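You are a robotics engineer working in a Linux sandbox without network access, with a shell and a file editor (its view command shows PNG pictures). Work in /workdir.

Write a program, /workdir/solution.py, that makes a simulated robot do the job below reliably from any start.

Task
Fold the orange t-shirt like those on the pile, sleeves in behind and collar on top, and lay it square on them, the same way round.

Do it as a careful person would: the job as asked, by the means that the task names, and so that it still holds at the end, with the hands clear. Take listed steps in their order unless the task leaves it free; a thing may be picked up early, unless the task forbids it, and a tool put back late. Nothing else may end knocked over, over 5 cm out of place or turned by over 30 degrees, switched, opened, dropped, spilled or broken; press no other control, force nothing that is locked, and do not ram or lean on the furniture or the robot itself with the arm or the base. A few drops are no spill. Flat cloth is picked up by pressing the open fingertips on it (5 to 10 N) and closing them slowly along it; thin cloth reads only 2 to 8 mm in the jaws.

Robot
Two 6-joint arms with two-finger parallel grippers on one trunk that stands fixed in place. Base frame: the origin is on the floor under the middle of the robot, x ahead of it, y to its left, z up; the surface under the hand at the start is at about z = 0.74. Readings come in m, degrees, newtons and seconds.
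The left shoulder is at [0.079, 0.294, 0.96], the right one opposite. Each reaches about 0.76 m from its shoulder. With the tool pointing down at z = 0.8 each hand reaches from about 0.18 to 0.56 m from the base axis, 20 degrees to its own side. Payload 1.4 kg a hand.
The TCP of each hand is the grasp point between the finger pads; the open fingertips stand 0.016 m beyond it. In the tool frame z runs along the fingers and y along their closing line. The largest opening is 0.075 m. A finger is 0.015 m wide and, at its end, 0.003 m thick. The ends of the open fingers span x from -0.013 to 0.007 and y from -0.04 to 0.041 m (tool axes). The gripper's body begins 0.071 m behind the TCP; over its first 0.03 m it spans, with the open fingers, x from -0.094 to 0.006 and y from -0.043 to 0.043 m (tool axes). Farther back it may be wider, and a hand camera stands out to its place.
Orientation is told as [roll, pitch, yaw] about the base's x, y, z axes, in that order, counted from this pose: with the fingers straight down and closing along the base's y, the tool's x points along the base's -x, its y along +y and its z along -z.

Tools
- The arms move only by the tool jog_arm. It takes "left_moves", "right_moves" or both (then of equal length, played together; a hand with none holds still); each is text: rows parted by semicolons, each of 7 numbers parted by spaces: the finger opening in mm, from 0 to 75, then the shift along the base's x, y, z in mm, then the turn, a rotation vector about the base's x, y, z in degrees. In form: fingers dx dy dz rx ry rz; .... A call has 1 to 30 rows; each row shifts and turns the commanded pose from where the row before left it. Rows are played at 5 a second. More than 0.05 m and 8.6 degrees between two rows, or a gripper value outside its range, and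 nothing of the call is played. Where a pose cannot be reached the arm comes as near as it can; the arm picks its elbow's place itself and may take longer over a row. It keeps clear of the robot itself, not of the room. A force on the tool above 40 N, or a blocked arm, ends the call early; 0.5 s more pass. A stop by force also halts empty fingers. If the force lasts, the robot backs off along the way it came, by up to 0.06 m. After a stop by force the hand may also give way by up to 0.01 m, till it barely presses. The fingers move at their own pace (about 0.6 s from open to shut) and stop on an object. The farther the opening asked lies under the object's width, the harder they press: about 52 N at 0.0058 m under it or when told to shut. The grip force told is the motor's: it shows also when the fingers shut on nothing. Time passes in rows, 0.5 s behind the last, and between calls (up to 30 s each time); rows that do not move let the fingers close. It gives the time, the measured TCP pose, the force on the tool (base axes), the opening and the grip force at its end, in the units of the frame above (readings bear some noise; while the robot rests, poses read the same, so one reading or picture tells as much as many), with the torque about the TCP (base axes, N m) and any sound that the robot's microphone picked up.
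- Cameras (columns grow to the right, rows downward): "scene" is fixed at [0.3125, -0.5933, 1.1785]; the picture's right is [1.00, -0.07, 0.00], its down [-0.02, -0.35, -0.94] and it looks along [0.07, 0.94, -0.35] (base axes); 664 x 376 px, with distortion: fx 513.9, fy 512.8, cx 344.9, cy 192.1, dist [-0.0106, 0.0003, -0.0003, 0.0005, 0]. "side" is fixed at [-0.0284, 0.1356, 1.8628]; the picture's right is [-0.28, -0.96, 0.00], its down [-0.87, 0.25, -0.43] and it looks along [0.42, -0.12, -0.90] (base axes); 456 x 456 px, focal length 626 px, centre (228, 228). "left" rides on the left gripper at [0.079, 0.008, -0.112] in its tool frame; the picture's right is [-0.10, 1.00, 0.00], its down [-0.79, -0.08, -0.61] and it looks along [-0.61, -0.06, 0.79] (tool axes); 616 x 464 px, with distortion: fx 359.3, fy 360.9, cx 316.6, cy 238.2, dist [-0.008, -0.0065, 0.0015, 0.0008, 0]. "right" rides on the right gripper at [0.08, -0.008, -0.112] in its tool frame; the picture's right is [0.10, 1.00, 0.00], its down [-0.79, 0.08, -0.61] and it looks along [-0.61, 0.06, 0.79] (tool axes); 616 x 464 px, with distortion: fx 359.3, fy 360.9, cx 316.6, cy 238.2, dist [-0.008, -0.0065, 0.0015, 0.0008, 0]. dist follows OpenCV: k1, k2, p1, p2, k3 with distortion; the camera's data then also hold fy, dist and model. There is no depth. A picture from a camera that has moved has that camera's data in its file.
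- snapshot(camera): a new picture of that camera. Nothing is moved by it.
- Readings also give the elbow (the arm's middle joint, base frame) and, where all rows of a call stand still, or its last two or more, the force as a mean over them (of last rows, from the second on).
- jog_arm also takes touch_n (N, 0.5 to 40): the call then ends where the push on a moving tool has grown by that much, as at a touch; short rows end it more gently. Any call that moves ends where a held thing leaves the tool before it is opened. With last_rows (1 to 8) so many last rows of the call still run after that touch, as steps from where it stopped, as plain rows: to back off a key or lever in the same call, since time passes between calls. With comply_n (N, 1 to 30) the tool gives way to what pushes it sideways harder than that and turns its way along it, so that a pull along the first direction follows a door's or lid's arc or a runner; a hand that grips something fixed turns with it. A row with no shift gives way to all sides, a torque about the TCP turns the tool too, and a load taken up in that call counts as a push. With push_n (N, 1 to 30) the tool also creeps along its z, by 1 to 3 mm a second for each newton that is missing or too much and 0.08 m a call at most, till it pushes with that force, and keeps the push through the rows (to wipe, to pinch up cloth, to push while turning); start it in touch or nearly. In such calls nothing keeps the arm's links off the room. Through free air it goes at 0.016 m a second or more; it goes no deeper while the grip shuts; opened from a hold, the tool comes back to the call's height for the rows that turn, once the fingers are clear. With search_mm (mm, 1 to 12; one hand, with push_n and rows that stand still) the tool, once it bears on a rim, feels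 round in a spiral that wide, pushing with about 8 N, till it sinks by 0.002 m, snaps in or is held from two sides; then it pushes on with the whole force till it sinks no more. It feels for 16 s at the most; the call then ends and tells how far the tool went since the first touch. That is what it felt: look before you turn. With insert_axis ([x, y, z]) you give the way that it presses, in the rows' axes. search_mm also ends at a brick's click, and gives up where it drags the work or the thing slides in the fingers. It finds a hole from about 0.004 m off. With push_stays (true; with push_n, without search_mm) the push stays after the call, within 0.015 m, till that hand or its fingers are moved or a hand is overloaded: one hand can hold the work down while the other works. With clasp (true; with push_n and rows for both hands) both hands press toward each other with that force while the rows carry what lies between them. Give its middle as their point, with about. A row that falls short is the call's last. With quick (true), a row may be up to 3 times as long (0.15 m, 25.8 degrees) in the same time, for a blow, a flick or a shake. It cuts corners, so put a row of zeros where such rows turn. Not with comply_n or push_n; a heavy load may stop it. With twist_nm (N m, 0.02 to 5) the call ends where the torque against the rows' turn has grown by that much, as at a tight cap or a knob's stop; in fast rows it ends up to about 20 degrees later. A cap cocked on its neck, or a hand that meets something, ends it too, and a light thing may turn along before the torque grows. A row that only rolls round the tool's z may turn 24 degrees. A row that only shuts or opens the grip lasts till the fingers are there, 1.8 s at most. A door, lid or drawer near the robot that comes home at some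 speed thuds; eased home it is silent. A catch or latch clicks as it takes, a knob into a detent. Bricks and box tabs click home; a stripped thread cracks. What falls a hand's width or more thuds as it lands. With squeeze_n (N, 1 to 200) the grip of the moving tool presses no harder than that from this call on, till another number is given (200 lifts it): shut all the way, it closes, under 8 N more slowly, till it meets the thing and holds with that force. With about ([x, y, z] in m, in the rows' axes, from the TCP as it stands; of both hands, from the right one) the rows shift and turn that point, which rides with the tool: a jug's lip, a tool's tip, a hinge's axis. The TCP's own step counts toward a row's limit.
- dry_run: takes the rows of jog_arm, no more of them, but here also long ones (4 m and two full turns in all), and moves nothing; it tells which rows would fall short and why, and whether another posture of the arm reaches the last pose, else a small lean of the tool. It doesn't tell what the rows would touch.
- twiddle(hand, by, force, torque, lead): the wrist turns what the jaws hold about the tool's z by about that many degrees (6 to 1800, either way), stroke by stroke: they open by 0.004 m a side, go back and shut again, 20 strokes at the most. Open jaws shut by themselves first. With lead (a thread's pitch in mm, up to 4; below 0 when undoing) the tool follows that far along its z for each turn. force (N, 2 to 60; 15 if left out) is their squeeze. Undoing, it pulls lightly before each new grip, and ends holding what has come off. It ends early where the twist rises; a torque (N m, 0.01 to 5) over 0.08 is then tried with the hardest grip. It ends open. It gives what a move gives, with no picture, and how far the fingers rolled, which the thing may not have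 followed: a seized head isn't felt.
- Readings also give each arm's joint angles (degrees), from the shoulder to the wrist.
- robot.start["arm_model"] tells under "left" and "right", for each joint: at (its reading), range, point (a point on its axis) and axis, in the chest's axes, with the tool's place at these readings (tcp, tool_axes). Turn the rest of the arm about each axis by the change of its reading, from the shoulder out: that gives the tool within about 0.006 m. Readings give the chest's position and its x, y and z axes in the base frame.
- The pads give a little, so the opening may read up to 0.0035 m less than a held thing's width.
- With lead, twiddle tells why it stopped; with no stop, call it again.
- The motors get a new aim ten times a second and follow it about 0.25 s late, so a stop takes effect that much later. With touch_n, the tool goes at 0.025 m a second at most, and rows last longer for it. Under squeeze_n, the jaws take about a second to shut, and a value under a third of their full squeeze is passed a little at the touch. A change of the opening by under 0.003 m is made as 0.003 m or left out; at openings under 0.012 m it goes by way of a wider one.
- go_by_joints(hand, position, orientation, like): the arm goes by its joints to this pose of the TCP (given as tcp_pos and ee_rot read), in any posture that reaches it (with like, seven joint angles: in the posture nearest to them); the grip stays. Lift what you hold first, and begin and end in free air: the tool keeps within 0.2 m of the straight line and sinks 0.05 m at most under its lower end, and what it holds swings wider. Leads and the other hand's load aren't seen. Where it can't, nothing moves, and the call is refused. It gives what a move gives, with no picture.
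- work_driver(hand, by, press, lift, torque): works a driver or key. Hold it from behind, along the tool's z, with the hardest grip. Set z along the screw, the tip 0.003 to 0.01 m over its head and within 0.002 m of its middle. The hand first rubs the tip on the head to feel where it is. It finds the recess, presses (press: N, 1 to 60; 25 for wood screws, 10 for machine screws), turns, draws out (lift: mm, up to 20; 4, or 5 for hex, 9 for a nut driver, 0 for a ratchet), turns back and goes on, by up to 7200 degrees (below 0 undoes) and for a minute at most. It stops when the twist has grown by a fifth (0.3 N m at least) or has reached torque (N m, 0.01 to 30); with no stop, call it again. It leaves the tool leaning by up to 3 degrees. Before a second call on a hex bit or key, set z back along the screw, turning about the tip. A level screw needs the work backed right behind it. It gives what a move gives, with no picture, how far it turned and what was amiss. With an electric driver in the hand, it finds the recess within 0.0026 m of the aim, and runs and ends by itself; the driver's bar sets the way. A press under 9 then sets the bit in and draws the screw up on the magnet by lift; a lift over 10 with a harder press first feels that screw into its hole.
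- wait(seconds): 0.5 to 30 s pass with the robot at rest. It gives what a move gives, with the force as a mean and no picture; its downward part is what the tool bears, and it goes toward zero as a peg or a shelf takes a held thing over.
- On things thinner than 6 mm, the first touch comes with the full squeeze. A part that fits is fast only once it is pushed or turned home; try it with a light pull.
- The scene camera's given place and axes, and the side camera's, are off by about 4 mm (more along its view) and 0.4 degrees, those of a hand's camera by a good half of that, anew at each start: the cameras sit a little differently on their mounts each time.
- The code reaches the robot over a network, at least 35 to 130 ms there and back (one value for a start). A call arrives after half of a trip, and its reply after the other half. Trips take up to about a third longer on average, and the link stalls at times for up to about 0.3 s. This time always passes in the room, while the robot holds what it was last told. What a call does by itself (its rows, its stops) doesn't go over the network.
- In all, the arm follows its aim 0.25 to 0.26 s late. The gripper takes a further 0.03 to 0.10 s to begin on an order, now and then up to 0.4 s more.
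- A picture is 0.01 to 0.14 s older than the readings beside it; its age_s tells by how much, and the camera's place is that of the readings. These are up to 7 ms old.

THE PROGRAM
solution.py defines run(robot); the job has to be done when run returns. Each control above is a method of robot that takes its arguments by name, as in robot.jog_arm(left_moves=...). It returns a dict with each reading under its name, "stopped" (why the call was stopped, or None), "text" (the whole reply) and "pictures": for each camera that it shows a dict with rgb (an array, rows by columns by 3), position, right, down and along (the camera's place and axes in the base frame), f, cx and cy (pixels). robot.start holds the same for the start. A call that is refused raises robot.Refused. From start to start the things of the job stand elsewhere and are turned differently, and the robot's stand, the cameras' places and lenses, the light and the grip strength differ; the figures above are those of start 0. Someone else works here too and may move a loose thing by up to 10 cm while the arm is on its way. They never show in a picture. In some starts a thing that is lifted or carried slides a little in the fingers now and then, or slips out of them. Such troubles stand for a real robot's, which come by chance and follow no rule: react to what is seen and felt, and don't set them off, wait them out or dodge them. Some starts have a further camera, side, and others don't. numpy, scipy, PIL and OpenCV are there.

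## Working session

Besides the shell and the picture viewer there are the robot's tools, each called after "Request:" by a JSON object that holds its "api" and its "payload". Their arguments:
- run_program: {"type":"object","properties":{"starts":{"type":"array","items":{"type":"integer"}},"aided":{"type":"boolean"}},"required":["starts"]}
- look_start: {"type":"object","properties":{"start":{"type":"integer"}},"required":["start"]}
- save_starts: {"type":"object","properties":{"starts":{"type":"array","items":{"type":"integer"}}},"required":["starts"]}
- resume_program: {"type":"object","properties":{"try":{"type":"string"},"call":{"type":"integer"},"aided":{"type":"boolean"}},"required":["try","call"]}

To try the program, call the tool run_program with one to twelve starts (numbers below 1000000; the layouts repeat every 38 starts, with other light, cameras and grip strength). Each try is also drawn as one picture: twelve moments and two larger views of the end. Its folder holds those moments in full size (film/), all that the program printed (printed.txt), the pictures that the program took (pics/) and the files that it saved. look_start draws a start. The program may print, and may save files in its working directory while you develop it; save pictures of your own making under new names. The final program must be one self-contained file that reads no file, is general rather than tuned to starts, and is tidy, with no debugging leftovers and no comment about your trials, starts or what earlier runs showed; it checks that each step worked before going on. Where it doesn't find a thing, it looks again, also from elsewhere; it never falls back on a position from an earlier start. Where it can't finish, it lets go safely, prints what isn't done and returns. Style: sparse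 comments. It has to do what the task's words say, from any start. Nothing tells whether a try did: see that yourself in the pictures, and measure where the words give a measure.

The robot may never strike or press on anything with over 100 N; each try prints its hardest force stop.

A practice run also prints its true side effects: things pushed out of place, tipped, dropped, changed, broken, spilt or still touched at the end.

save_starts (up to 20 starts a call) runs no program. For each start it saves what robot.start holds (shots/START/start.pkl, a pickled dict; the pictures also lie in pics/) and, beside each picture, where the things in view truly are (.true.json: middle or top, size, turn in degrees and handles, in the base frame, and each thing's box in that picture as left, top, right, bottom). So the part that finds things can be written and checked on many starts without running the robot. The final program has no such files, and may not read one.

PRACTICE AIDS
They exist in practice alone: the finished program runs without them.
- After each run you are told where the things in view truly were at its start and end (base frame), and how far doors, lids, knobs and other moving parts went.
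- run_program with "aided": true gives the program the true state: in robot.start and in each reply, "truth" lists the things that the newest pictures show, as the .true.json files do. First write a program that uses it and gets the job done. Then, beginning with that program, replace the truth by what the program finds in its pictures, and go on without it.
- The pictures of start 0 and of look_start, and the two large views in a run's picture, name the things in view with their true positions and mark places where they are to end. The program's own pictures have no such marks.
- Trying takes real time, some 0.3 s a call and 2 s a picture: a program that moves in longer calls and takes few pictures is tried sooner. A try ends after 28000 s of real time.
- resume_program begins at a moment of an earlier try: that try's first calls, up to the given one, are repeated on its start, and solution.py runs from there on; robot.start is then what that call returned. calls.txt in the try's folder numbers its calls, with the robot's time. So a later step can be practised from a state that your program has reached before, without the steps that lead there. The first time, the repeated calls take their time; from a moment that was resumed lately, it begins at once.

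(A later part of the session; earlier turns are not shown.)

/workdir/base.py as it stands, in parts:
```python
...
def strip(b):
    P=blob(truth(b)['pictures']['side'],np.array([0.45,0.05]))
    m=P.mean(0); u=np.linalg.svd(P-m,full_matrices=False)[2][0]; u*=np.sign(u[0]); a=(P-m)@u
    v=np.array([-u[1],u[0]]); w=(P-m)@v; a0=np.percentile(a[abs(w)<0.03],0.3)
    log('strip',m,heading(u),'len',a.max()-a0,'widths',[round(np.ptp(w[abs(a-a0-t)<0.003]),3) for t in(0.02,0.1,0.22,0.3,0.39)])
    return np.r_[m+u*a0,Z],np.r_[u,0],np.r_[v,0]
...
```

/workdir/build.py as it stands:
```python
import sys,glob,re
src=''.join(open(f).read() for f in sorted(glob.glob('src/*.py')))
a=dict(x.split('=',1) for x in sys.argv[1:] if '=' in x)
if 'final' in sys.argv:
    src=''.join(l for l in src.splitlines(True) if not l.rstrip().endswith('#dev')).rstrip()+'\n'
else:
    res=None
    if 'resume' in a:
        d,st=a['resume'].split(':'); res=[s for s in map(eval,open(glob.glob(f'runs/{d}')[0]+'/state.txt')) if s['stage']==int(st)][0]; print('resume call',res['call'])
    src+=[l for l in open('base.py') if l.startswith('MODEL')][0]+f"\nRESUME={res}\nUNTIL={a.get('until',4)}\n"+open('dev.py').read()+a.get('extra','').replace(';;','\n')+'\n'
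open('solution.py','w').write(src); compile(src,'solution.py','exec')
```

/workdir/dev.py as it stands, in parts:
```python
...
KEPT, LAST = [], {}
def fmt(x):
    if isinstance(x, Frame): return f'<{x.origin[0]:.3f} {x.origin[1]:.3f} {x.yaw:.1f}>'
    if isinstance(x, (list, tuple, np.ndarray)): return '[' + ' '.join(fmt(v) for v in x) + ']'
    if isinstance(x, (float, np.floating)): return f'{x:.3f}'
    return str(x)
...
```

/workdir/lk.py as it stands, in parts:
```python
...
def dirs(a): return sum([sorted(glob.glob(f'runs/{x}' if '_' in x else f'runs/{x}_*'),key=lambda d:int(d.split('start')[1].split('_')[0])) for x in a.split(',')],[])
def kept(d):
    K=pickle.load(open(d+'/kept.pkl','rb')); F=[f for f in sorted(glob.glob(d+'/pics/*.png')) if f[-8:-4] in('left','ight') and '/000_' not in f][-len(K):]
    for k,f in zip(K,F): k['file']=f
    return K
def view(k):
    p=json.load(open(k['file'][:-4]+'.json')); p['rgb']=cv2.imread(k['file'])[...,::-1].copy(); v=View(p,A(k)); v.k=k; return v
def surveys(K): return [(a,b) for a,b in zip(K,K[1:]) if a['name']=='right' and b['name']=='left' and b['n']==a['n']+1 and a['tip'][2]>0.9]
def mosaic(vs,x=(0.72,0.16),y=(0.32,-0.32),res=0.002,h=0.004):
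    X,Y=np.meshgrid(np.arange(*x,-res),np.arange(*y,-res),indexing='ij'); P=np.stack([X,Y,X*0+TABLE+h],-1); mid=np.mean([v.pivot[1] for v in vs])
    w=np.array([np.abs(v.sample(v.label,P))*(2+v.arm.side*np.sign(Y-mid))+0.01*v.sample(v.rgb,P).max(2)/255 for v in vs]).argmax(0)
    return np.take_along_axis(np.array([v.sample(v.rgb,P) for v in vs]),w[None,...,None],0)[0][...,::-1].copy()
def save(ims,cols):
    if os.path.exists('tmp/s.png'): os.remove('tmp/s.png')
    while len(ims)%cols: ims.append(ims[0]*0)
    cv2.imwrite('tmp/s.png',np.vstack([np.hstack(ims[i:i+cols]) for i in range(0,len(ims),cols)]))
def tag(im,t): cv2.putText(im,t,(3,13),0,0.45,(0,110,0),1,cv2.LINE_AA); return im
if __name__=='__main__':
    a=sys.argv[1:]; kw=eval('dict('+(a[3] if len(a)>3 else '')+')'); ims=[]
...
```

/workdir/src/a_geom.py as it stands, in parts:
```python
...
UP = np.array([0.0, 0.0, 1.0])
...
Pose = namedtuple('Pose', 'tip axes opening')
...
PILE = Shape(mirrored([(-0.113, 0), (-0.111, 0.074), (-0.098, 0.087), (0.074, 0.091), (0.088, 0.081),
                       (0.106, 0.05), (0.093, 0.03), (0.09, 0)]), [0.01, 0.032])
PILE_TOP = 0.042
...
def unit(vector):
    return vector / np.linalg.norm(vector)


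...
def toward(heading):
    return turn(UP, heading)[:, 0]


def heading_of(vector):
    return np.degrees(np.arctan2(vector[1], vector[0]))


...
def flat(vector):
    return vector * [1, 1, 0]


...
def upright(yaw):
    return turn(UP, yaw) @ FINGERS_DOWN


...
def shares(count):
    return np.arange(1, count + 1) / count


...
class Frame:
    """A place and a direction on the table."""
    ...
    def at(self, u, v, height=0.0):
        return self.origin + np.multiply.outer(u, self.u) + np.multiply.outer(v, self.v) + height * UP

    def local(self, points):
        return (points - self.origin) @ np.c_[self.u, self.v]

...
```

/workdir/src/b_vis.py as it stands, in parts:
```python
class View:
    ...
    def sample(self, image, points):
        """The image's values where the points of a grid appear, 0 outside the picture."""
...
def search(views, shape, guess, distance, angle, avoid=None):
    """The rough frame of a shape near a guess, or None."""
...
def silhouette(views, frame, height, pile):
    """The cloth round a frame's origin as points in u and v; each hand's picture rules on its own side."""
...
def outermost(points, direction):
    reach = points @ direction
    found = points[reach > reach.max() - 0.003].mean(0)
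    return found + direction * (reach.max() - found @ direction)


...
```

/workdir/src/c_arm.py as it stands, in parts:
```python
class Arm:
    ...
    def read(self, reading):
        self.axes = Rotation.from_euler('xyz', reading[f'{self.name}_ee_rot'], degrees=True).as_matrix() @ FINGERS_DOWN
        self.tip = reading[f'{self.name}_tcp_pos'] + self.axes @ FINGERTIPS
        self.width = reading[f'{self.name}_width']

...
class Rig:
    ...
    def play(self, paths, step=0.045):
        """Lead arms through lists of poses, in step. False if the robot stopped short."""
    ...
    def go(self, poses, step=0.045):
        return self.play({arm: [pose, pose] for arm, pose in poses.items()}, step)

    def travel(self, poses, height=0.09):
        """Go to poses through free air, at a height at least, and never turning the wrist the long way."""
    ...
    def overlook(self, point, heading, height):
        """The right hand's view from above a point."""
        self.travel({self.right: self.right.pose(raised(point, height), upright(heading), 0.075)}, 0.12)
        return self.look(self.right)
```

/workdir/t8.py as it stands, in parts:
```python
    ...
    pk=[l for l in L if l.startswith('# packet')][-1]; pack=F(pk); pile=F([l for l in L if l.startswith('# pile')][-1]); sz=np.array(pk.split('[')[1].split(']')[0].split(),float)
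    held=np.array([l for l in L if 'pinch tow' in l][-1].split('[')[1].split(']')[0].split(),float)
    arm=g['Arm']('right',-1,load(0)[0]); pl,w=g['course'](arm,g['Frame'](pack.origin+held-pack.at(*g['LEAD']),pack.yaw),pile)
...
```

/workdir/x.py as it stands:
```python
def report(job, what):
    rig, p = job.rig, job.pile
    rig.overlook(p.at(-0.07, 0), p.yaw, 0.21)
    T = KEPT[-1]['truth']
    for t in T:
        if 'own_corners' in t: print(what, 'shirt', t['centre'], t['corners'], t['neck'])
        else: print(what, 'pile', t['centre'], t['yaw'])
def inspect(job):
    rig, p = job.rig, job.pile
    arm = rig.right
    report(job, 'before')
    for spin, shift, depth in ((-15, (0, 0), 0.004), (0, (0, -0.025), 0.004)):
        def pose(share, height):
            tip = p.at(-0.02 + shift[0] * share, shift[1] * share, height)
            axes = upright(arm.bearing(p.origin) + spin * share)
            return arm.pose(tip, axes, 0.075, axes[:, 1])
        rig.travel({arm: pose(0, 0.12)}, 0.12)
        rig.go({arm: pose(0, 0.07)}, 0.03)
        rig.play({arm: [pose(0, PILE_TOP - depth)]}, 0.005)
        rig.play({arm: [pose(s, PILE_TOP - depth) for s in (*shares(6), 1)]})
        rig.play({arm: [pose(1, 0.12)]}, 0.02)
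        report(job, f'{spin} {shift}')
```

View /workdir/tmp/s.png

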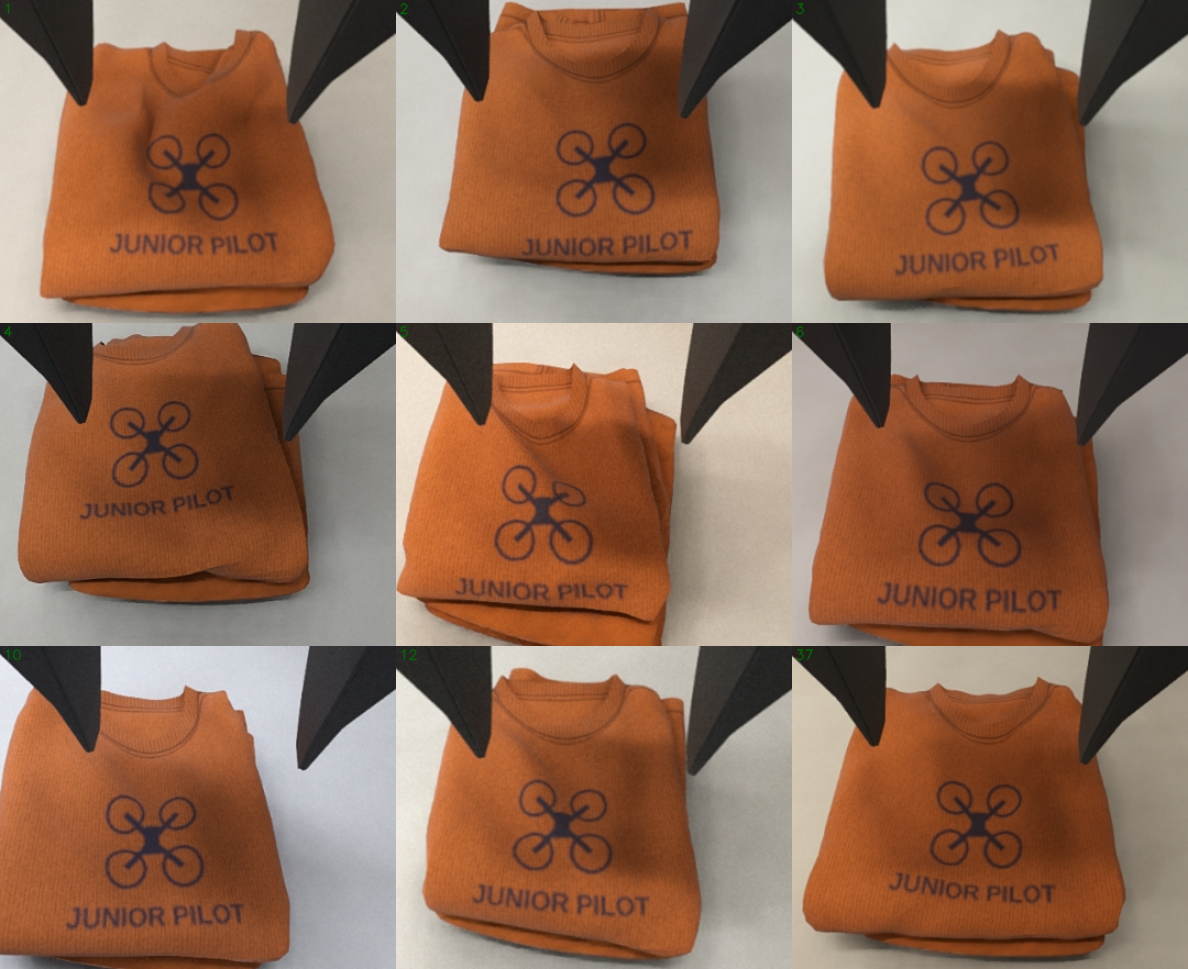

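```bash
cd /workdir && sed -i 's/for spin, shift, depth in .*/for spin, shift, depth in ((-15, (0, 0), 0.016), (0, (0, -0.025), 0.016), (-15, (0, 0), 0.03), (0, (0, -0.025), 0.03)):/' x.py && python3 build.py resume=039_start4:4 extra="$(cat x.py)"
```

```text
resume call 136
```

Request:
{"api": "resume_program", "payload": {"try": "039_start4", "call": 136, "aided": true}}

```text
start 4: the program ran to its end; ended at 260 s after 31 calls; force stops 0; side effects: none; picture: runs/041_start4/film.png
truly, at the start (base frame, m): orange t-shirt middle [0.538, -0.002, 0.742], its own corners (two of the hem, then the upper outer ends) [[0.315, -0.179, 0.742], [0.299, 0.154, 0.742], [0.641, 0.256, 0.743], [0.665, -0.248, 0.743]], the middle of its top edge [0.741, 0.008, 0.742], 100% lying open; folded orange t-shirt middle [0.452, -0.438, 0.771], turned -91.0 degrees; folded orange t-shirt middle [0.462, -0.436, 0.75], turned -93.0 degrees
truly, at the end (base frame, m): orange t-shirt middle [0.453, -0.418, 0.791], its own corners (two of the hem, then the upper outer ends) [[0.515, -0.42, 0.79], [0.51, -0.466, 0.79], [0.505, -0.364, 0.792], [0.502, -0.449, 0.793]], the middle of its top edge [0.576, -0.393, 0.773], 31% lying open; folded orange t-shirt middle [0.452, -0.438, 0.771], turned -91.0 degrees; folded orange t-shirt middle [0.462, -0.436, 0.75], turned -93.0 degrees
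before shirt [0.453, -0.418, 0.791] [[0.354, -0.334, 0.795], [0.355, -0.515, 0.788], [0.584, -0.483, 0.787], [0.551, -0.311, 0.766]] [0.576, -0.392, 0.773]
before pile [0.452, -0.438, 0.771] -91.0
before pile [0.462, -0.436, 0.75] -93.0
-15 (0, 0) shirt [0.453, -0.418, 0.791] [[0.354, -0.333, 0.795], [0.355, -0.515, 0.788], [0.584, -0.483, 0.787], [0.551, -0.312, 0.763]] [0.576, -0.392, 0.773]
-15 (0, 0) pile [0.452, -0.438, 0.771] -91.0
-15 (0, 0) pile [0.462, -0.436, 0.75] -93.0
0 (0, -0.025) shirt [0.453, -0.418, 0.791] [[0.354, -0.333, 0.796], [0.355, -0.515, 0.787], [0.584, -0.483, 0.787], [0.551, -0.312, 0.763]] [0.576, -0.393, 0.773]
0 (0, -0.025) pile [0.452, -0.438, 0.771] -91.0
0 (0, -0.025) pile [0.462, -0.436, 0.75] -93.0
-15 (0, 0) shirt [0.453, -0.418, 0.791] [[0.354, -0.333, 0.795], [0.355, -0.515, 0.788], [0.584, -0.483, 0.787], [0.551, -0.313, 0.761]] [0.576, -0.393, 0.773]
-15 (0, 0) pile [0.452, -0.438, 0.771] -91.0
-15 (0, 0) pile [0.462, -0.436, 0.75] -93.0
0 (0, -0.025) shirt [0.453, -0.418, 0.791] [[0.354, -0.333, 0.796], [0.355, -0.515, 0.787], [0.584, -0.484, 0.787], [0.551, -0.313, 0.761]] [0.576, -0.393, 0.773]
0 (0, -0.025) pile [0.452, -0.438, 0.771] -91.0
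0 (0, -0.025) pile [0.462, -0.436, 0.75] -93.0
```

```bash
cd /workdir && grep 'inspect run' runs/041_start4/log.txt | cut -c1-150
```

```text
141 219.0 inspect run r [0.440 -0.445 0.766] err [-3  0 26] [ -1   0 -21] F [ 0 -1  5] w 0.0745
142 220.9 inspect run r [0.440 -0.445 0.766] err [-9  4 26] [ -2   2 -34] F [-1  1  6] w 0.0745
143 222.5 inspect run r [0.440 -0.445 0.860] err [-7  5 -9] [ -2   2 -36] F [-1  0 -3] w 0.0745
148 230.0 inspect run r [0.440 -0.445 0.766] err [-3 -1 26] [ -1   0 -21] F [0 0 5] w 0.0745
149 231.9 inspect run r [0.440 -0.470 0.766] err [-5 19 23] [  0   1 -21] F [-6  5  6] w 0.0748
150 233.5 inspect run r [0.440 -0.470 0.860] err [-7  8 -7] [ -1   2 -21] F [ 0  1 -1] w 0.0745
155 241.3 inspect run r [0.440 -0.445 0.752] err [-2  0 37] [ -1   0 -21] F [ 0 -1 10] w 0.0745
156 243.2 inspect run r [0.440 -0.445 0.752] err [-10   5  37] [ -1   2 -34] F [ 0 -2 12] w 0.0745
157 245.0 inspect run r [0.440 -0.445 0.860] err [-8  5 -8] [ -1   2 -36] F [-1  0 -1] w 0.0745
162 253.1 inspect run r [0.440 -0.445 0.752] err [-3 -1 37] [ -1   0 -21] F [ 2 -2 10] w 0.0745
163 255.0 inspect run r [0.440 -0.470 0.752] err [-5 19 36] [  1   2 -21] F [-5  6 10] w 0.0748
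164 256.8 inspect run r [0.440 -0.470 0.860] err [-6  7 -8] [ -1   2 -21] F [ 0  1 -2] w 0.0745
```

```bash
cd /workdir && sed -i 's/for spin, shift, depth in .*/for spin, shift, depth in ((-40, (0, 0), 0.016), (0, (0, -0.06), 0.012), (0, (-0.04, 0), 0.012)):/' x.py && python3 build.py resume=039_start4:4 extra="$(cat x.py)"
```

```text
resume call 136
```

Request:
{"api": "resume_program", "payload": {"try": "039_start4", "call": 136, "aided": true}}

```text
start 4: the program ran to its end; ended at 248 s after 24 calls; force stops 0; side effects: none; picture: runs/042_start4/film.png
truly, at the start (base frame, m): orange t-shirt middle [0.538, -0.002, 0.742], its own corners (two of the hem, then the upper outer ends) [[0.315, -0.179, 0.742], [0.299, 0.154, 0.742], [0.641, 0.256, 0.743], [0.665, -0.248, 0.743]], the middle of its top edge [0.741, 0.008, 0.742], 100% lying open; folded orange t-shirt middle [0.452, -0.438, 0.771], turned -91.0 degrees; folded orange t-shirt middle [0.462, -0.436, 0.75], turned -93.0 degrees
truly, at the end (base frame, m): orange t-shirt middle [0.449, -0.432, 0.792], its own corners (two of the hem, then the upper outer ends) [[0.515, -0.427, 0.79], [0.508, -0.48, 0.79], [0.502, -0.377, 0.792], [0.498, -0.466, 0.793]], the middle of its top edge [0.572, -0.411, 0.779], 30% lying open; folded orange t-shirt middle [0.452, -0.438, 0.771], turned -91.0 degrees; folded orange t-shirt middle [0.462, -0.436, 0.75], turned -93.0 degrees
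before shirt [0.453, -0.418, 0.791] [[0.354, -0.334, 0.795], [0.355, -0.515, 0.788], [0.584, -0.483, 0.787], [0.551, -0.311, 0.766]] [0.576, -0.392, 0.773]
before pile [0.452, -0.438, 0.771] -91.0
before pile [0.462, -0.436, 0.75] -93.0
-40 (0, 0) shirt [0.453, -0.418, 0.791] [[0.355, -0.333, 0.796], [0.355, -0.515, 0.788], [0.584, -0.484, 0.787], [0.551, -0.313, 0.76]] [0.576, -0.393, 0.773]
-40 (0, 0) pile [0.452, -0.438, 0.771] -91.0
-40 (0, 0) pile [0.462, -0.436, 0.75] -93.0
0 (0, -0.06) shirt [0.452, -0.433, 0.792] [[0.35, -0.354, 0.8], [0.354, -0.52, 0.8], [0.581, -0.508, 0.783], [0.548, -0.326, 0.786]] [0.573, -0.413, 0.774]
0 (0, -0.06) pile [0.452, -0.438, 0.771] -91.0
0 (0, -0.06) pile [0.462, -0.436, 0.75] -93.0
0 (-0.04, 0) shirt [0.449, -0.432, 0.792] [[0.346, -0.352, 0.791], [0.35, -0.52, 0.799], [0.58, -0.5, 0.795], [0.544, -0.324, 0.789]] [0.572, -0.411, 0.779]
0 (-0.04, 0) pile [0.452, -0.438, 0.771] -91.0
0 (-0.04, 0) pile [0.462, -0.436, 0.75] -93.0
```

```bash
cd /workdir && grep 'inspect run' runs/042_start4/log.txt | cut -c1-150
```

```text
141 219.0 inspect run r [0.440 -0.445 0.766] err [-3 -1 26] [ -1   0 -21] F [-1  0  5] w 0.0745
142 221.0 inspect run r [0.440 -0.445 0.766] err [-19  16  25] [ -2   5 -58] F [2 0 9] w 0.0742
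143 222.5 inspect run r [0.440 -0.445 0.860] err [-7  9 -9] [ -2   2 -60] F [-1  0 -3] w 0.0745
148 230.4 inspect run r [0.440 -0.445 0.770] err [-3  0 23] [ -1   0 -21] F [0 0 4] w 0.0745
149 232.3 inspect run r [0.441 -0.505 0.770] err [-7 20 19] [  0   2 -21] F [-7  6  4] w 0.0745
150 233.9 inspect run r [0.441 -0.505 0.860] err [-7  9 -9] [ -1   2 -21] F [ 0  1 -1] w 0.0745
155 241.0 inspect run r [0.440 -0.445 0.770] err [-3  0 23] [ -1   0 -21] F [ 0 -1  4] w 0.0745
156 243.0 inspect run r [0.400 -0.446 0.770] err [26  0 20] [  0  -5 -22] F [ 8 -2  6] w 0.0745
157 244.5 inspect run r [0.400 -0.446 0.860] err [-8  9 -7] [ -1   2 -21] F [-1  0 -1] w 0.0745
```

```bash
cd /workdir && cat > u1.py <<'E'
from lk import *
import re
np.set_printoptions(precision=0,suppress=True,linewidth=200)
def truth(d):
    L=open(d+'/log.txt').read().splitlines(); e=[l for l in L if l.startswith('# END')]
    s,p=eval(e[0][6:].replace('} {','},{')); f=Frame(np.array(p['centre']),p['yaw']+90)
    pl=[l for l in L if l.startswith('# pile')][-1]; x,y,a=map(float,re.search(r'<(.*)>',pl)[1].split())
    return s,f,Frame(np.array([x,y,0]),a),L
def rect(v,f,h,res=0.0012,r=0.17):
    g=np.arange(r,-r,-res); P=f.at(*np.meshgrid(g,g,indexing='ij'),h); im=v.sample(v.rgb,P)[...,::-1].copy()
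    return im,lambda pts:np.round((r-f.local(pts))[:,::-1]/res).astype(np.int32)
if __name__=='__main__':
    ims=[]
    for d in dirs(sys.argv[1]):
        s,f,est,L=truth(d)
        for k in kept(d)[-3:]:
            im,px=rect(view(k),est,0.045)
            cv2.polylines(im,[px(est.at(*PILE.outline.T))],True,(255,0,0),1)
            C=np.array(s['corners'])+est.origin-f.origin
            for c in px(C): cv2.circle(im,tuple(map(int,c)),3,(0,255,0),-1)
            ims.append(tag(im,d[14:]))
    save(ims,int(sys.argv[2]))
E
python3 u1.py 039_start4,039_start6,039_start10,038_start8 3
```

```text
(no output)
```

View /workdir/tmp/s.png

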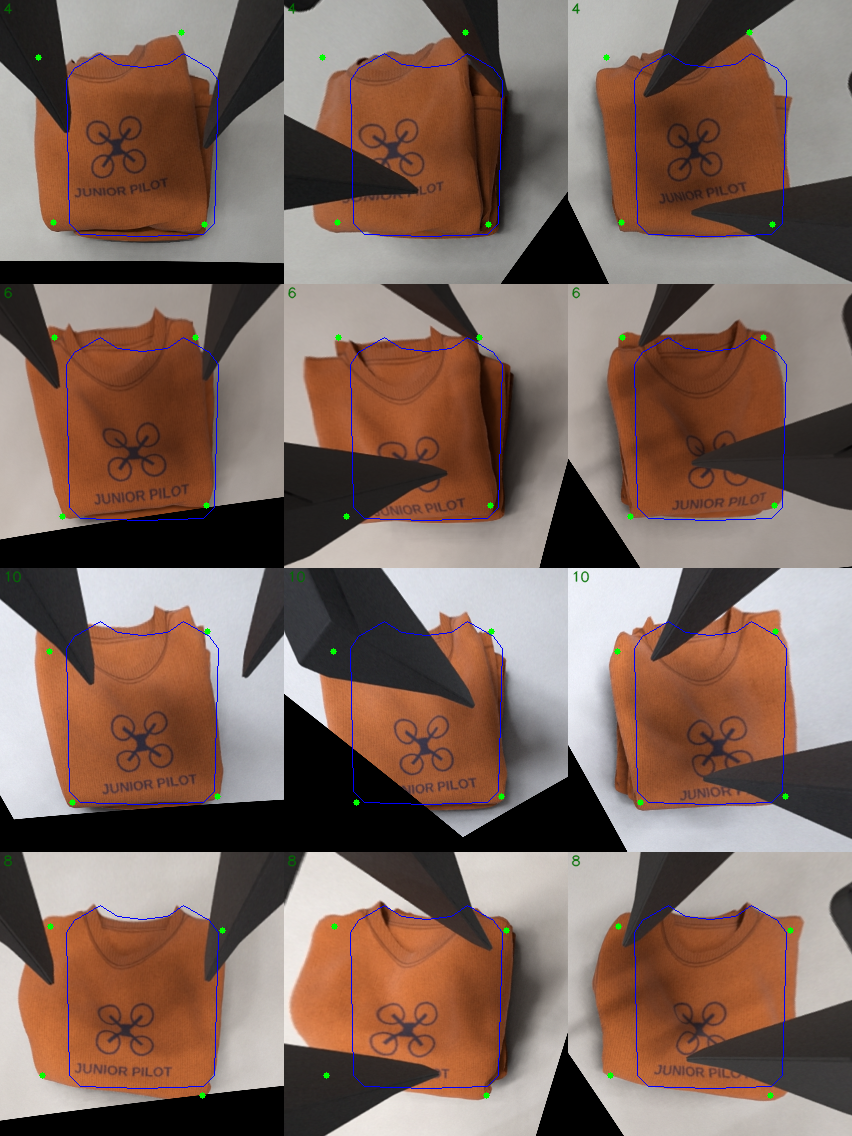

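```bash
cd /workdir && cat > x.py <<'E'
def report(job, what):
    rig, p = job.rig, job.pile
    rig.overlook(p.at(-0.07, 0), p.yaw, 0.21)
    T = KEPT[-1]['truth']
    s = [t for t in T if 'own_corners' in t][0]; P = [t for t in T if 'own_corners' not in t]
    f = Frame(np.array([0.452, -0.438, 0]), -1)
    now = f.local(np.array([s['centre'], *s['own_corners'], s['neck']])) * 1000
    C = f.local(np.array(s['corners'])) * 1000; C = np.array([C[(C @ k).argmax()] for k in ([-1, -1], [-1, 1], [1, 1], [1, -1])])
    print(what, 'moved', fmt((now - LAST.get('was', now)).round().astype(int)), 'corners', fmt(C.round().astype(int)), 'top', s['top_z'], [(t['centre'][:2], t['yaw']) for t in P])
    LAST['was'] = now
def inspect(job):
    rig, p = job.rig, job.pile
    arm = rig.right
    report(job, 'before')
    for at, shift, depth, opening, yaw in TRIALS:
        def pose(share, height):
            tip = p.at(at[0] + shift[0] * share, at[1] + shift[1] * share, height)
            axes = upright(p.yaw + yaw)
            return arm.pose(tip, axes, opening, axes[:, 1])
        rig.travel({arm: pose(0, 0.12)}, 0.12)
        rig.go({arm: pose(0, 0.07)}, 0.03)
        rig.play({arm: [pose(0, PILE_TOP - depth)]}, 0.005)
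        t0 = arm.tip
        rig.play({arm: [pose(s, PILE_TOP - depth) for s in (*shares(8), 1)]})
        t1 = arm.tip
        rig.play({arm: [Pose(arm.tip + UP * h, arm.aim.axes, opening) for h in (0, 0.06)]}, 0.02)
        report(job, f'{at} {depth} {opening} hand {((t1 - t0) * 1000).round()}')
E
python3 build.py resume=039_start4:4 extra="$(cat x.py);;TRIALS=[((0.02,-0.02),(0,-0.06),0.028,0.06,0),((0.02,0.03),(0,0.06),0.028,0.06,0),((0.02,-0.02),(0,-0.06),0.028,0.06,-80),((0.02,0.03),(0,0.05),0.012,0.0,0),((-0.04,0),(-0.06,0),0.028,0.075,0)]"
```

```text
resume call 136
```

Request:
{"api": "resume_program", "payload": {"try": "039_start4", "call": 136, "aided": true}}

```text
start 4: the program ran to its end; ended at 277 s after 38 calls; force stops 0; side effects: none; picture: runs/043_start4/film.png
truly, at the start (base frame, m): orange t-shirt middle [0.538, -0.002, 0.742], its own corners (two of the hem, then the upper outer ends) [[0.315, -0.179, 0.742], [0.299, 0.154, 0.742], [0.641, 0.256, 0.743], [0.665, -0.248, 0.743]], the middle of its top edge [0.741, 0.008, 0.742], 100% lying open; folded orange t-shirt middle [0.452, -0.438, 0.771], turned -91.0 degrees; folded orange t-shirt middle [0.462, -0.436, 0.75], turned -93.0 degrees
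truly, at the end (base frame, m): orange t-shirt middle [0.457, -0.435, 0.79], its own corners (two of the hem, then the upper outer ends) [[0.52, -0.447, 0.79], [0.512, -0.499, 0.79], [0.511, -0.392, 0.79], [0.506, -0.459, 0.792]], the middle of its top edge [0.574, -0.402, 0.767], 32% lying open; folded orange t-shirt middle [0.452, -0.438, 0.771], turned -91.0 degrees; folded orange t-shirt middle [0.462, -0.436, 0.75], turned -93.0 degrees
before moved [[0 0] [0 0] [0 0] [0 0] [0 0] [0 0]] corners [[-96 -79] [-100 102] [97 129] [133 -43]] top 0.813 [([0.452, -0.438], -91.0), ([0.462, -0.436], -93.0)]
(0.02, -0.02) 0.028 0.06 hand [ -0. -31.  -1.] moved [[1 -18] [1 -16] [0 -20] [2 -19] [1 -20] [-3 -23]] corners [[-99 -88] [-101 86] [102 114] [131 -68]] top 0.814 [([0.452, -0.438], -91.0), ([0.462, -0.436], -93.0)]
(0.02, 0.03) 0.028 0.06 hand [ 1. 38. -4.] moved [[1 17] [1 9] [0 8] [1 10] [1 25] [3 27]] corners [[-95 -82] [-97 104] [98 126] [128 -50]] top 0.812 [([0.452, -0.438], -91.0), ([0.462, -0.436], -93.0)]
(0.02, -0.02) 0.028 0.06 hand [  1. -30.  -1.] moved [[3 -21] [3 -23] [3 -23] [4 -22] [2 -22] [-2 -26]] corners [[-95 -100] [-90 89] [106 116] [130 -75]] top 0.812 [([0.452, -0.438], -91.0), ([0.462, -0.436], -93.0)]
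(0.02, 0.03) 0.012 0.0 hand [-3. 26. -4.] moved [[-1 5] [0 3] [-1 2] [-1 3] [0 7] [0 12]] corners [[-93 -98] [-95 90] [101 123] [132 -59]] top 0.812 [([0.452, -0.438], -91.0), ([0.462, -0.436], -93.0)]
(-0.04, 0) 0.028 0.075 hand [-6. -4.  1.] moved [[0 0] [0 0] [0 0] [0 0] [0 0] [0 0]] corners [[-94 -99] [-96 90] [100 123] [131 -60]] top 0.812 [([0.452, -0.438], -91.0), ([0.462, -0.436], -93.0)]
```

```bash
cd /workdir && cat > u2.py <<'E'
from lk import *
np.set_printoptions(precision=0,suppress=True,linewidth=200)
# neck-minus-hem along the packet and lateral offset, after stage 3 / spin / end
for d in dirs(sys.argv[1]):
    K=kept(d); L=open(d+'/log.txt').read().splitlines()
    st=[l for l in L if l.startswith('# STAGE 3')]
    if not st: continue
    n3=int(st[0].split()[4]); out=[]
    T=[(k['n'],t) for k in K if k['n']>=n3-1 for t in k['truth'] or [] if 'own_corners' in t]
    S=[p[0]['n'] for p in surveys(K) if p[0]['n']>n3]
    for n,t in [T[0]]+[x for x in T if x[0]==S[-1]][:1]+[T[-1]]:
        c=np.array(t['centre']); C=np.array(t['corners']); nk=np.array(t['neck']); h=np.mean(t['own_corners'][:2],0)
        dn=np.linalg.norm(C-nk,axis=1); far=C[np.argsort(dn)[2:]]; e=far[1]-far[0]; u=unit(np.cross(UP,flat(e))); u*=np.sign(u@(nk-c)); f=Frame(far.mean(0),heading_of(u))
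        out.append(f"w{np.linalg.norm(e)*1000:.0f} neck{f.local(nk)*1000} hem{f.local(h)*1000}")
    w=[l.split()[-1] for l in L if ' pinch take ' in l or ' pinch tow ' in l or ' tow stack ' in l]
    print(d[5:].replace('_start',':').ljust(7),' | '.join(out),w[:1],w[-2:-1])
E
python3 u2.py 038,039
```

```text
038:0   w185 neck[196.  -3.] hem[191.   3.] | w184 neck[194.  -8.] hem[193.   2.] | w164 neck[198.  -3.] hem[197.   3.] ['0.0'] ['0.0032']
038:1   w208 neck[204.  11.] hem[176.  -9.] | w204 neck[200.  -0.] hem[177. -11.] | w192 neck[203.  16.] hem[181.  -6.] ['0.0048'] ['0.0045']
038:6   w197 neck[190.  13.] hem[190.   3.] | w195 neck[191.   9.] hem[192.  -1.] | w194 neck[189.   6.] hem[205.  12.] ['0.0042'] ['0.0022']
038:7   w177 neck[196.   4.] hem[200.  -5.] | w174 neck[194.  -1.] hem[202.  -8.] | w174 neck[192.  -4.] hem[205.  -6.] ['0.0043'] ['0.0041']
038:8   w208 neck[196. -23.] hem[168.   0.] | w207 neck[197. -23.] hem[168.  -0.] | w194 neck[200.   8.] hem[175.  21.] ['0.0061'] ['0.0043']
038:9   w201 neck[193.  -2.] hem[198.   4.] | w196 neck[182. -17.] hem[199.   4.] | w192 neck[187.   0.] hem[201.  18.] ['0.0053'] ['0.0048']
038:11  w197 neck[196.   5.] hem[184.  -5.] | w197 neck[194.   2.] hem[187.  -5.] | w194 neck[197.   2.] hem[193.  -7.] ['0.0028'] ['0.0028']
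038:14  w201 neck[195.   3.] hem[179.  -5.] | w197 neck[195.  -4.] hem[179.  -7.] | w199 neck[199.   6.] hem[190.   2.] ['0.0046'] ['0.0046']
038:20  w191 neck[190.  23.] hem[189.  -3.] | w190 neck[188.  18.] hem[190.  -4.] | w201 neck[185.  24.] hem[189.  -2.] ['0.0042'] ['0.0038']
038:27  w185 neck[193.   1.] hem[186.  -4.] | w180 neck[177. -33.] hem[189.  -1.] | w185 neck[191.  -8.] hem[193.   9.] ['0.0068'] ['0.0067']
038:34  w197 neck[209.  14.] hem[171.  -8.] | w194 neck[210.  11.] hem[171. -11.] | w186 neck[214.  18.] hem[179.  -5.] ['0.0062'] ['0.0047']
038:35  w194 neck[197. -19.] hem[186.  -1.] | w194 neck[199. -20.] hem[188.  -1.] | w185 neck[200. -21.] hem[190.  -5.] ['0.0059'] ['0.0053']
039:1   w188 neck[192. -22.] hem[178.  -6.] | w188 neck[166. -62.] hem[179.  -4.] | w173 neck[185. -41.] hem[190.   6.] ['0.0057'] ['0.0045']
039:2   w178 neck[192.  -7.] hem[193.  -2.] | w178 neck[193.  -8.] hem[194.  -5.] | w172 neck[190.  -5.] hem[204.   4.] ['0.0042'] ['0.0025']
039:3   w176 neck[193.  17.] hem[186.   2.] | w172 neck[203.  17.] hem[187.  -1.] | w171 neck[199.  12.] hem[192.   5.] ['0.0053'] ['0.0025']
039:4   w158 neck[128. -28.] hem[ 86. -73.] | w160 neck[128. -25.] hem[ 86. -73.] | w181 neck[222.  31.] hem[158. -19.] ['0.0035'] ['0.003']
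039:5   w167 neck[192.  24.] hem[180. -13.] | w164 neck[189.  11.] hem[182. -16.] | w161 neck[193.  37.] hem[201.  15.] ['0.004'] ['0.0']
039:6   w175 neck[199.   5.] hem[192.  -1.] | w173 neck[201.   3.] hem[195.  -3.] | w173 neck[197.   4.] hem[200.   8.] ['0.0037'] ['0.0035']
039:10  w177 neck[205.  21.] hem[181.  -6.] | w176 neck[201.   8.] hem[180. -11.] | w174 neck[205.  20.] hem[193.   9.] ['0.002'] ['0.002']
039:12  w166 neck[198.  38.] hem[190.   3.] | w164 neck[199.  36.] hem[192.   1.] | w162 neck[196.  36.] hem[197.  10.] ['0.003'] ['0.0025']
039:37  w186 neck[204. -26.] hem[183.  -6.] | w185 neck[204. -26.] hem[185.  -3.] | w182 neck[207. -18.] hem[188.   5.] ['0.0045'] ['0.0036']
```

```bash
cd /workdir && cat > u3.py <<'E'
from lk import *
rows=[[],[]]
for d in dirs(sys.argv[1]):
    K=kept(d); L=open(d+'/log.txt').read().splitlines(); n3=int([l for l in L if l.startswith('# STAGE 3')][0].split()[4])
    S=[p for p in surveys(K) if p[0]['n']<=n3]
    rows[0].append(tag(mosaic([view(k) for k in S[-2]],x=(0.73,0.2),y=(0.16,-0.16),res=0.0016),d[14:]))
    rows[1].append(tag(mosaic([view(k) for k in S[-1]],x=(0.53,0.2),y=(0.16,-0.16),res=0.0016,h=0.015),d[14:]))
cv2.imwrite('tmp/s.png',np.vstack([np.hstack(r) for r in rows]))
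E
python3 u3.py 039_start1,039_start4,039_start12,039_start5,039_start37,039_start10; grep -E 'bring_over|^# strip|^# corner' runs/039_start4/log.txt | tail -14 | cut -c1-140
```

```text
88 129.2 travel bring_over r [0.519 -0.208 0.850] err [1 3 4] [-1 -4 26] F [-9 -1 -1] w 0.0294
88 129.2 travel bring_over l [0.563 0.129 0.850] err [-6  4  4] [  5 -15 -41] F [-9  3 -2] w 0.0305
# corner right [0.637 -0.139 0.740] [0.645 -0.143 0.740]
96 138.9 pinch bring_over r [0.636 -0.122 0.718] err [19  0 34] [  5 -37  24] F [ 1 -1  6] w 0.0041
97 139.6 pinch bring_over r [0.635 -0.120 0.740] err [19 -2 14] [  5 -37  24] F [9 0 1] w 0.0041
# corner left [0.680 0.022 0.740] [0.689 -0.001 0.740]
104 148.6 pinch bring_over l [0.641 -0.012 0.718] err [31 -5 48] [ 13 -52 -48] F [ 6 -1  6] w 0.0022
105 149.4 pinch bring_over l [0.644 -0.006 0.740] err [23 -7 28] [ 13 -52 -48] F [ 7 -4  1] w 0.0022
106 155.5 carry bring_over r [0.266 -0.075 0.768] err [6 8 8] [ -6 -22  84] F [1 1 2] w 0.0038
106 155.5 carry bring_over l [0.282 0.045 0.768] err [ 5 -4  5] [  6 -21 -99] F [ 2 -1  2] w 0.0022
107 157.6 bring_over fold_half r [0.246 -0.073 0.850] err [ 7 10 -6] [ -7 -22  84] F [ 0  1 -1] w 0.024
107 157.6 bring_over fold_half l [0.262 0.048 0.850] err [  4 -10  -5] [   7  -22 -100] F [ 0 -1 -1] w 0.0235
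# strip <0.309 -0.007 -8.0> [0.210 0.196]
# corner right [0.497 -0.086 0.740] [0.499 -0.086 0.740]
```

View /workdir/tmp/s.png

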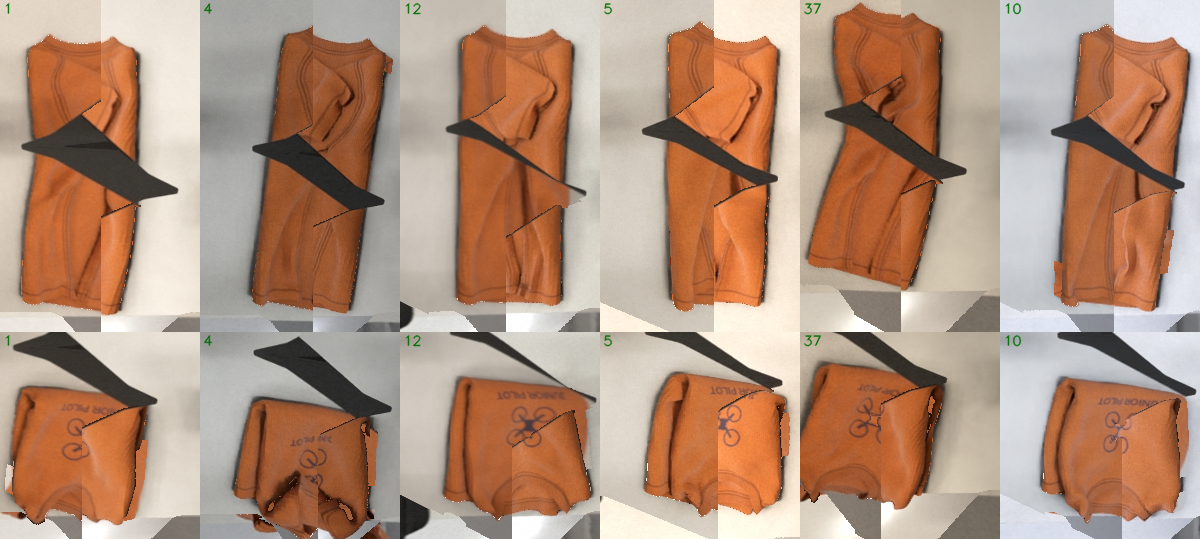

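```bash
cd /workdir && cat > u4.py <<'E'
from lk import *
import re
np.set_printoptions(precision=0,suppress=True,linewidth=200)
R=[]
for d in dirs(sys.argv[1]):
    K=kept(d); L=open(d+'/log.txt').read().splitlines(); st=[l for l in L if l.startswith('# STAGE 3')]
    if not st: continue
    n3=int(st[0].split()[4]); S=[p for p in surveys(K) if p[0]['n']<=n3]
    i=[i for i,l in enumerate(L) if l.startswith('# strip')][-2]; x,y,a=map(float,re.search(r'<(.*)>',L[i])[1].split()); f=Frame(np.array([x,y,0]),a)
    cloth=silhouette([view(k) for k in S[-2]],f,0.006,Frame(np.array([0.4,-0.9,0]),0)); u,v=f.local(cloth).T
    u0=np.percentile(u[abs(v)<0.07],0.5); f=Frame(f.at(u0,0),a); u=u-u0
    ed=lambda a,b:np.percentile(v[(u>a)&(u<b)],[1,99])*1000
    sc=[f.local(outermost(cloth,toward(a+s*58)))*1000 for s in(-1,1)]
    seen=[f.local(np.array(list(map(float,l.split('[')[2].strip(']').split()))))*1000 for l in L[i:] if l.startswith('# corner') and 'None' not in l][:2]
    t0,t1=[[t for k in p for t in k['truth'] if 'own_corners' in t][0] for p in S[-2:]]
    n0,n1=[f.local(np.array(t['neck']))*1000 for t in (t0,t1)]; h0,h1=[f.local(np.mean(t['own_corners'][:2],0))*1000 for t in (t0,t1)]
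    c0=np.array(sorted(f.local(np.array(t0['corners'])).tolist()))*1000; hc=c0[:2,1].mean(); sh=c0[2:,1].mean()
    print(d[5:].replace('_start',':').ljust(7),'hem',ed(0.01,0.05),'mid',ed(0.19,0.24),'sh',ed(0.35,0.4),'surv',*sc,'seen-surv',seen[0]-sc[0],seen[1]-sc[1],'neck',n0,n1,'hemc %.0f shc %.0f'%(hc,sh),'hem moved',h1-h0)
E
python3 u4.py 038,039
```

```text
038:0   hem [-88.  84.] mid [-92.  92.] sh [-92.  92.] surv [412. -91.] [421.  91.] seen-surv [ 1. -2.] [ 4. -5.] neck [428.   3.] [ 5. 14.] hemc 6 shc 1 hem moved [1. 7.]
038:1   hem [-84.  98.] mid [-98.  84.] sh [-90.  96.] surv [407. -86.] [407.  95.] seen-surv [ 5. -8.] [12. -6.] neck [420.   7.] [-2.  2.] hemc 16 shc 2 hem moved [9. 6.]
038:6   hem [-90.  86.] mid [-86.  88.] sh [-94.  92.] surv [401. -93.] [407.  91.] seen-surv [ 3. -4.] [ 9. -1.] neck [417.  -4.] [15.  0.] hemc 3 shc -8 hem moved [10. 16.]
038:7   hem [-92.  82.] mid [-82.  84.] sh [-84.  84.] surv [408. -83.] [411.  82.] seen-surv [ 3. -3.] [11.  4.] neck [426.   3.] [14.  1.] hemc -7 shc 2 hem moved [-3. 15.]
038:8   hem [-92.  92.] mid [-98.  98.] sh [-98. 100.] surv [414. -97.] [414. 101.] seen-surv [-4.  5.] [27. -4.] neck [427.  18.] [-9. 24.] hemc 2 shc 16 hem moved [3. 3.]
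038:9   hem [-96.  97.] mid [-102.  104.] sh [-96.  96.] surv [409. -91.] [414.  96.] seen-surv [-6.  4.] [7. 0.] neck [421.   4.] [10. 30.] hemc 8 shc 11 hem moved [-7. 13.]
038:11  hem [-88.  88.] mid [-92.  94.] sh [-94.  92.] surv [412. -93.] [417.  93.] seen-surv [ 2. -2.] [ 7. -1.] neck [426.  -3.] [-1.  5.] hemc -1 shc -3 hem moved [-1. 11.]
038:14  hem [-84.  88.] mid [-90.  90.] sh [-92.  92.] surv [412. -91.] [419.  93.] seen-surv [-2.  0.] [14.  3.] neck [422.   1.] [ 8. 18.] hemc 12 shc 4 hem moved [11. 13.]
038:20  hem [-85.  88.] mid [-92.  96.] sh [-94.  90.] surv [407. -94.] [419.  91.] seen-surv [ 2. -2.] [ 3. -6.] neck [421.  -8.] [ 4. -4.] hemc 13 shc -4 hem moved [-9. 15.]
038:27  hem [-88.  90.] mid [-88.  94.] sh [-102.   94.] surv [ 394. -105.] [413.  95.] seen-surv [-1.  1.] [ 3. -4.] neck [413.   0.] [4. 6.] hemc 1 shc -4 hem moved [6. 9.]
038:34  hem [-88.  92.] mid [-86.  90.] sh [-90.  92.] surv [417. -91.] [418.  95.] seen-surv [ 2. -2.] [ 6. -3.] neck [427.  -1.] [-18. -16.] hemc 5 shc -5 hem moved [7. 9.]
038:35  hem [-92.  90.] mid [-90.  94.] sh [-94.  90.] surv [410. -93.] [417.  90.] seen-surv [-3.  3.] [12.  3.] neck [429.   9.] [-1. 29.] hemc -4 shc 4 hem moved [-2. 12.]
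039:1   hem [-78.  84.] mid [-90.  76.] sh [-80.  94.] surv [411. -76.] [406.  94.] seen-surv [ 2. -3.] [13.  8.] neck [417.  14.] [-4. 27.] hemc 10 shc 9 hem moved [-5.  1.]
039:2   hem [-74.  76.] mid [-76.  78.] sh [-82.  80.] surv [418. -80.] [427.  77.] seen-surv [3. 3.] [ 1. -7.] neck [425.   6.] [ 7. -4.] hemc 1 shc -9 hem moved [-8. -4.]
039:3   hem [-84.  80.] mid [-82.  86.] sh [-84.  80.] surv [408. -84.] [417.  79.] seen-surv [ 5. -8.] [ 4. -9.] neck [421. -10.] [ 7. -8.] hemc 4 shc -10 hem moved [3. 9.]
039:4   hem [-78.  80.] mid [-82.  82.] sh [-84.  84.] surv [407. -87.] [422.  79.] seen-surv [ 9. -2.] [ 19. -22.] neck [427.  -7.] [ 50. -20.] hemc 3 shc -6 hem moved [-5. 24.]
039:5   hem [-78.  70.] mid [-82.  84.] sh [-88.  86.] surv [412. -87.] [425.  86.] seen-surv [ -4. -10.] [ -6. -17.] neck [414. -17.] [3. 4.] hemc 17 shc -3 hem moved [ 5. 20.]
039:6   hem [-76.  80.] mid [-82.  82.] sh [-86.  84.] surv [416. -86.] [417.  84.] seen-surv [ 3. -5.] [13. -8.] neck [426.  -7.] [ 4. -5.] hemc 7 shc -8 hem moved [-3.  2.]
039:10  hem [-76.  82.] mid [-86.  86.] sh [-86.  86.] surv [410. -85.] [420.  86.] seen-surv [ 1. -6.] [-1. -9.] neck [418.  -4.] [-13.  -4.] hemc 10 shc 1 hem moved [ 6. 19.]
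039:12  hem [-84.  82.] mid [-82.  86.] sh [-90.  86.] surv [410. -88.] [415.  84.] seen-surv [ 4. -6.] [ 0. -6.] neck [416. -10.] [ -8. -25.] hemc 10 shc -9 hem moved [-6. 13.]
039:37  hem [-78.  96.] mid [-94.  62.] sh [-78.  92.] surv [407. -76.] [414.  94.] seen-surv [ 3. -0.] [21.  4.] neck [422.  24.] [-15.  35.] hemc 11 shc 19 hem moved [-18.  -7.]
```

```bash
cd /workdir && cat > u5.py <<'E'
from lk import *
import re
rows=[]
for d in dirs(sys.argv[1]):
    K=kept(d); L=open(d+'/log.txt').read().splitlines()
    i=[i for i,l in enumerate(L) if l.startswith('# strip')][-2]; j=[j for j in range(i,len(L)) if L[j].startswith('# corner left')][0]
    n=int(L[j-1].split()[0]); k=[k for k in K if k['n']==n+1][0]; k2=K[[q['n'] for q in K].index(n+1)+1]; v=view(k)
    g,s=[np.array(list(map(float,x.split(']')[0].split()))) for x in L[j].split('[')[1:]]
    im=mosaic([v],x=(g[0]+0.06,g[0]-0.09),y=(g[1]+0.07,g[1]-0.11),res=0.0006,h=0.009)
    for p,c in((g,(255,0,0)),(s,(0,255,0))): cv2.circle(im,(int((g[1]+0.07-p[1])/0.0006),int((g[0]+0.06-p[0])/0.0006)),4,c,-1)
    im=cv2.resize(im,(300,250)); b=cv2.imread(k2['file'])[::-1,::-1][150:400,160:460]
    rows.append(np.vstack([tag(im,d[14:]),b]))
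save(rows,4)
E
python3 u5.py 039_start4,039_start5,038_start8,039_start37
```

```text
(no output)
```

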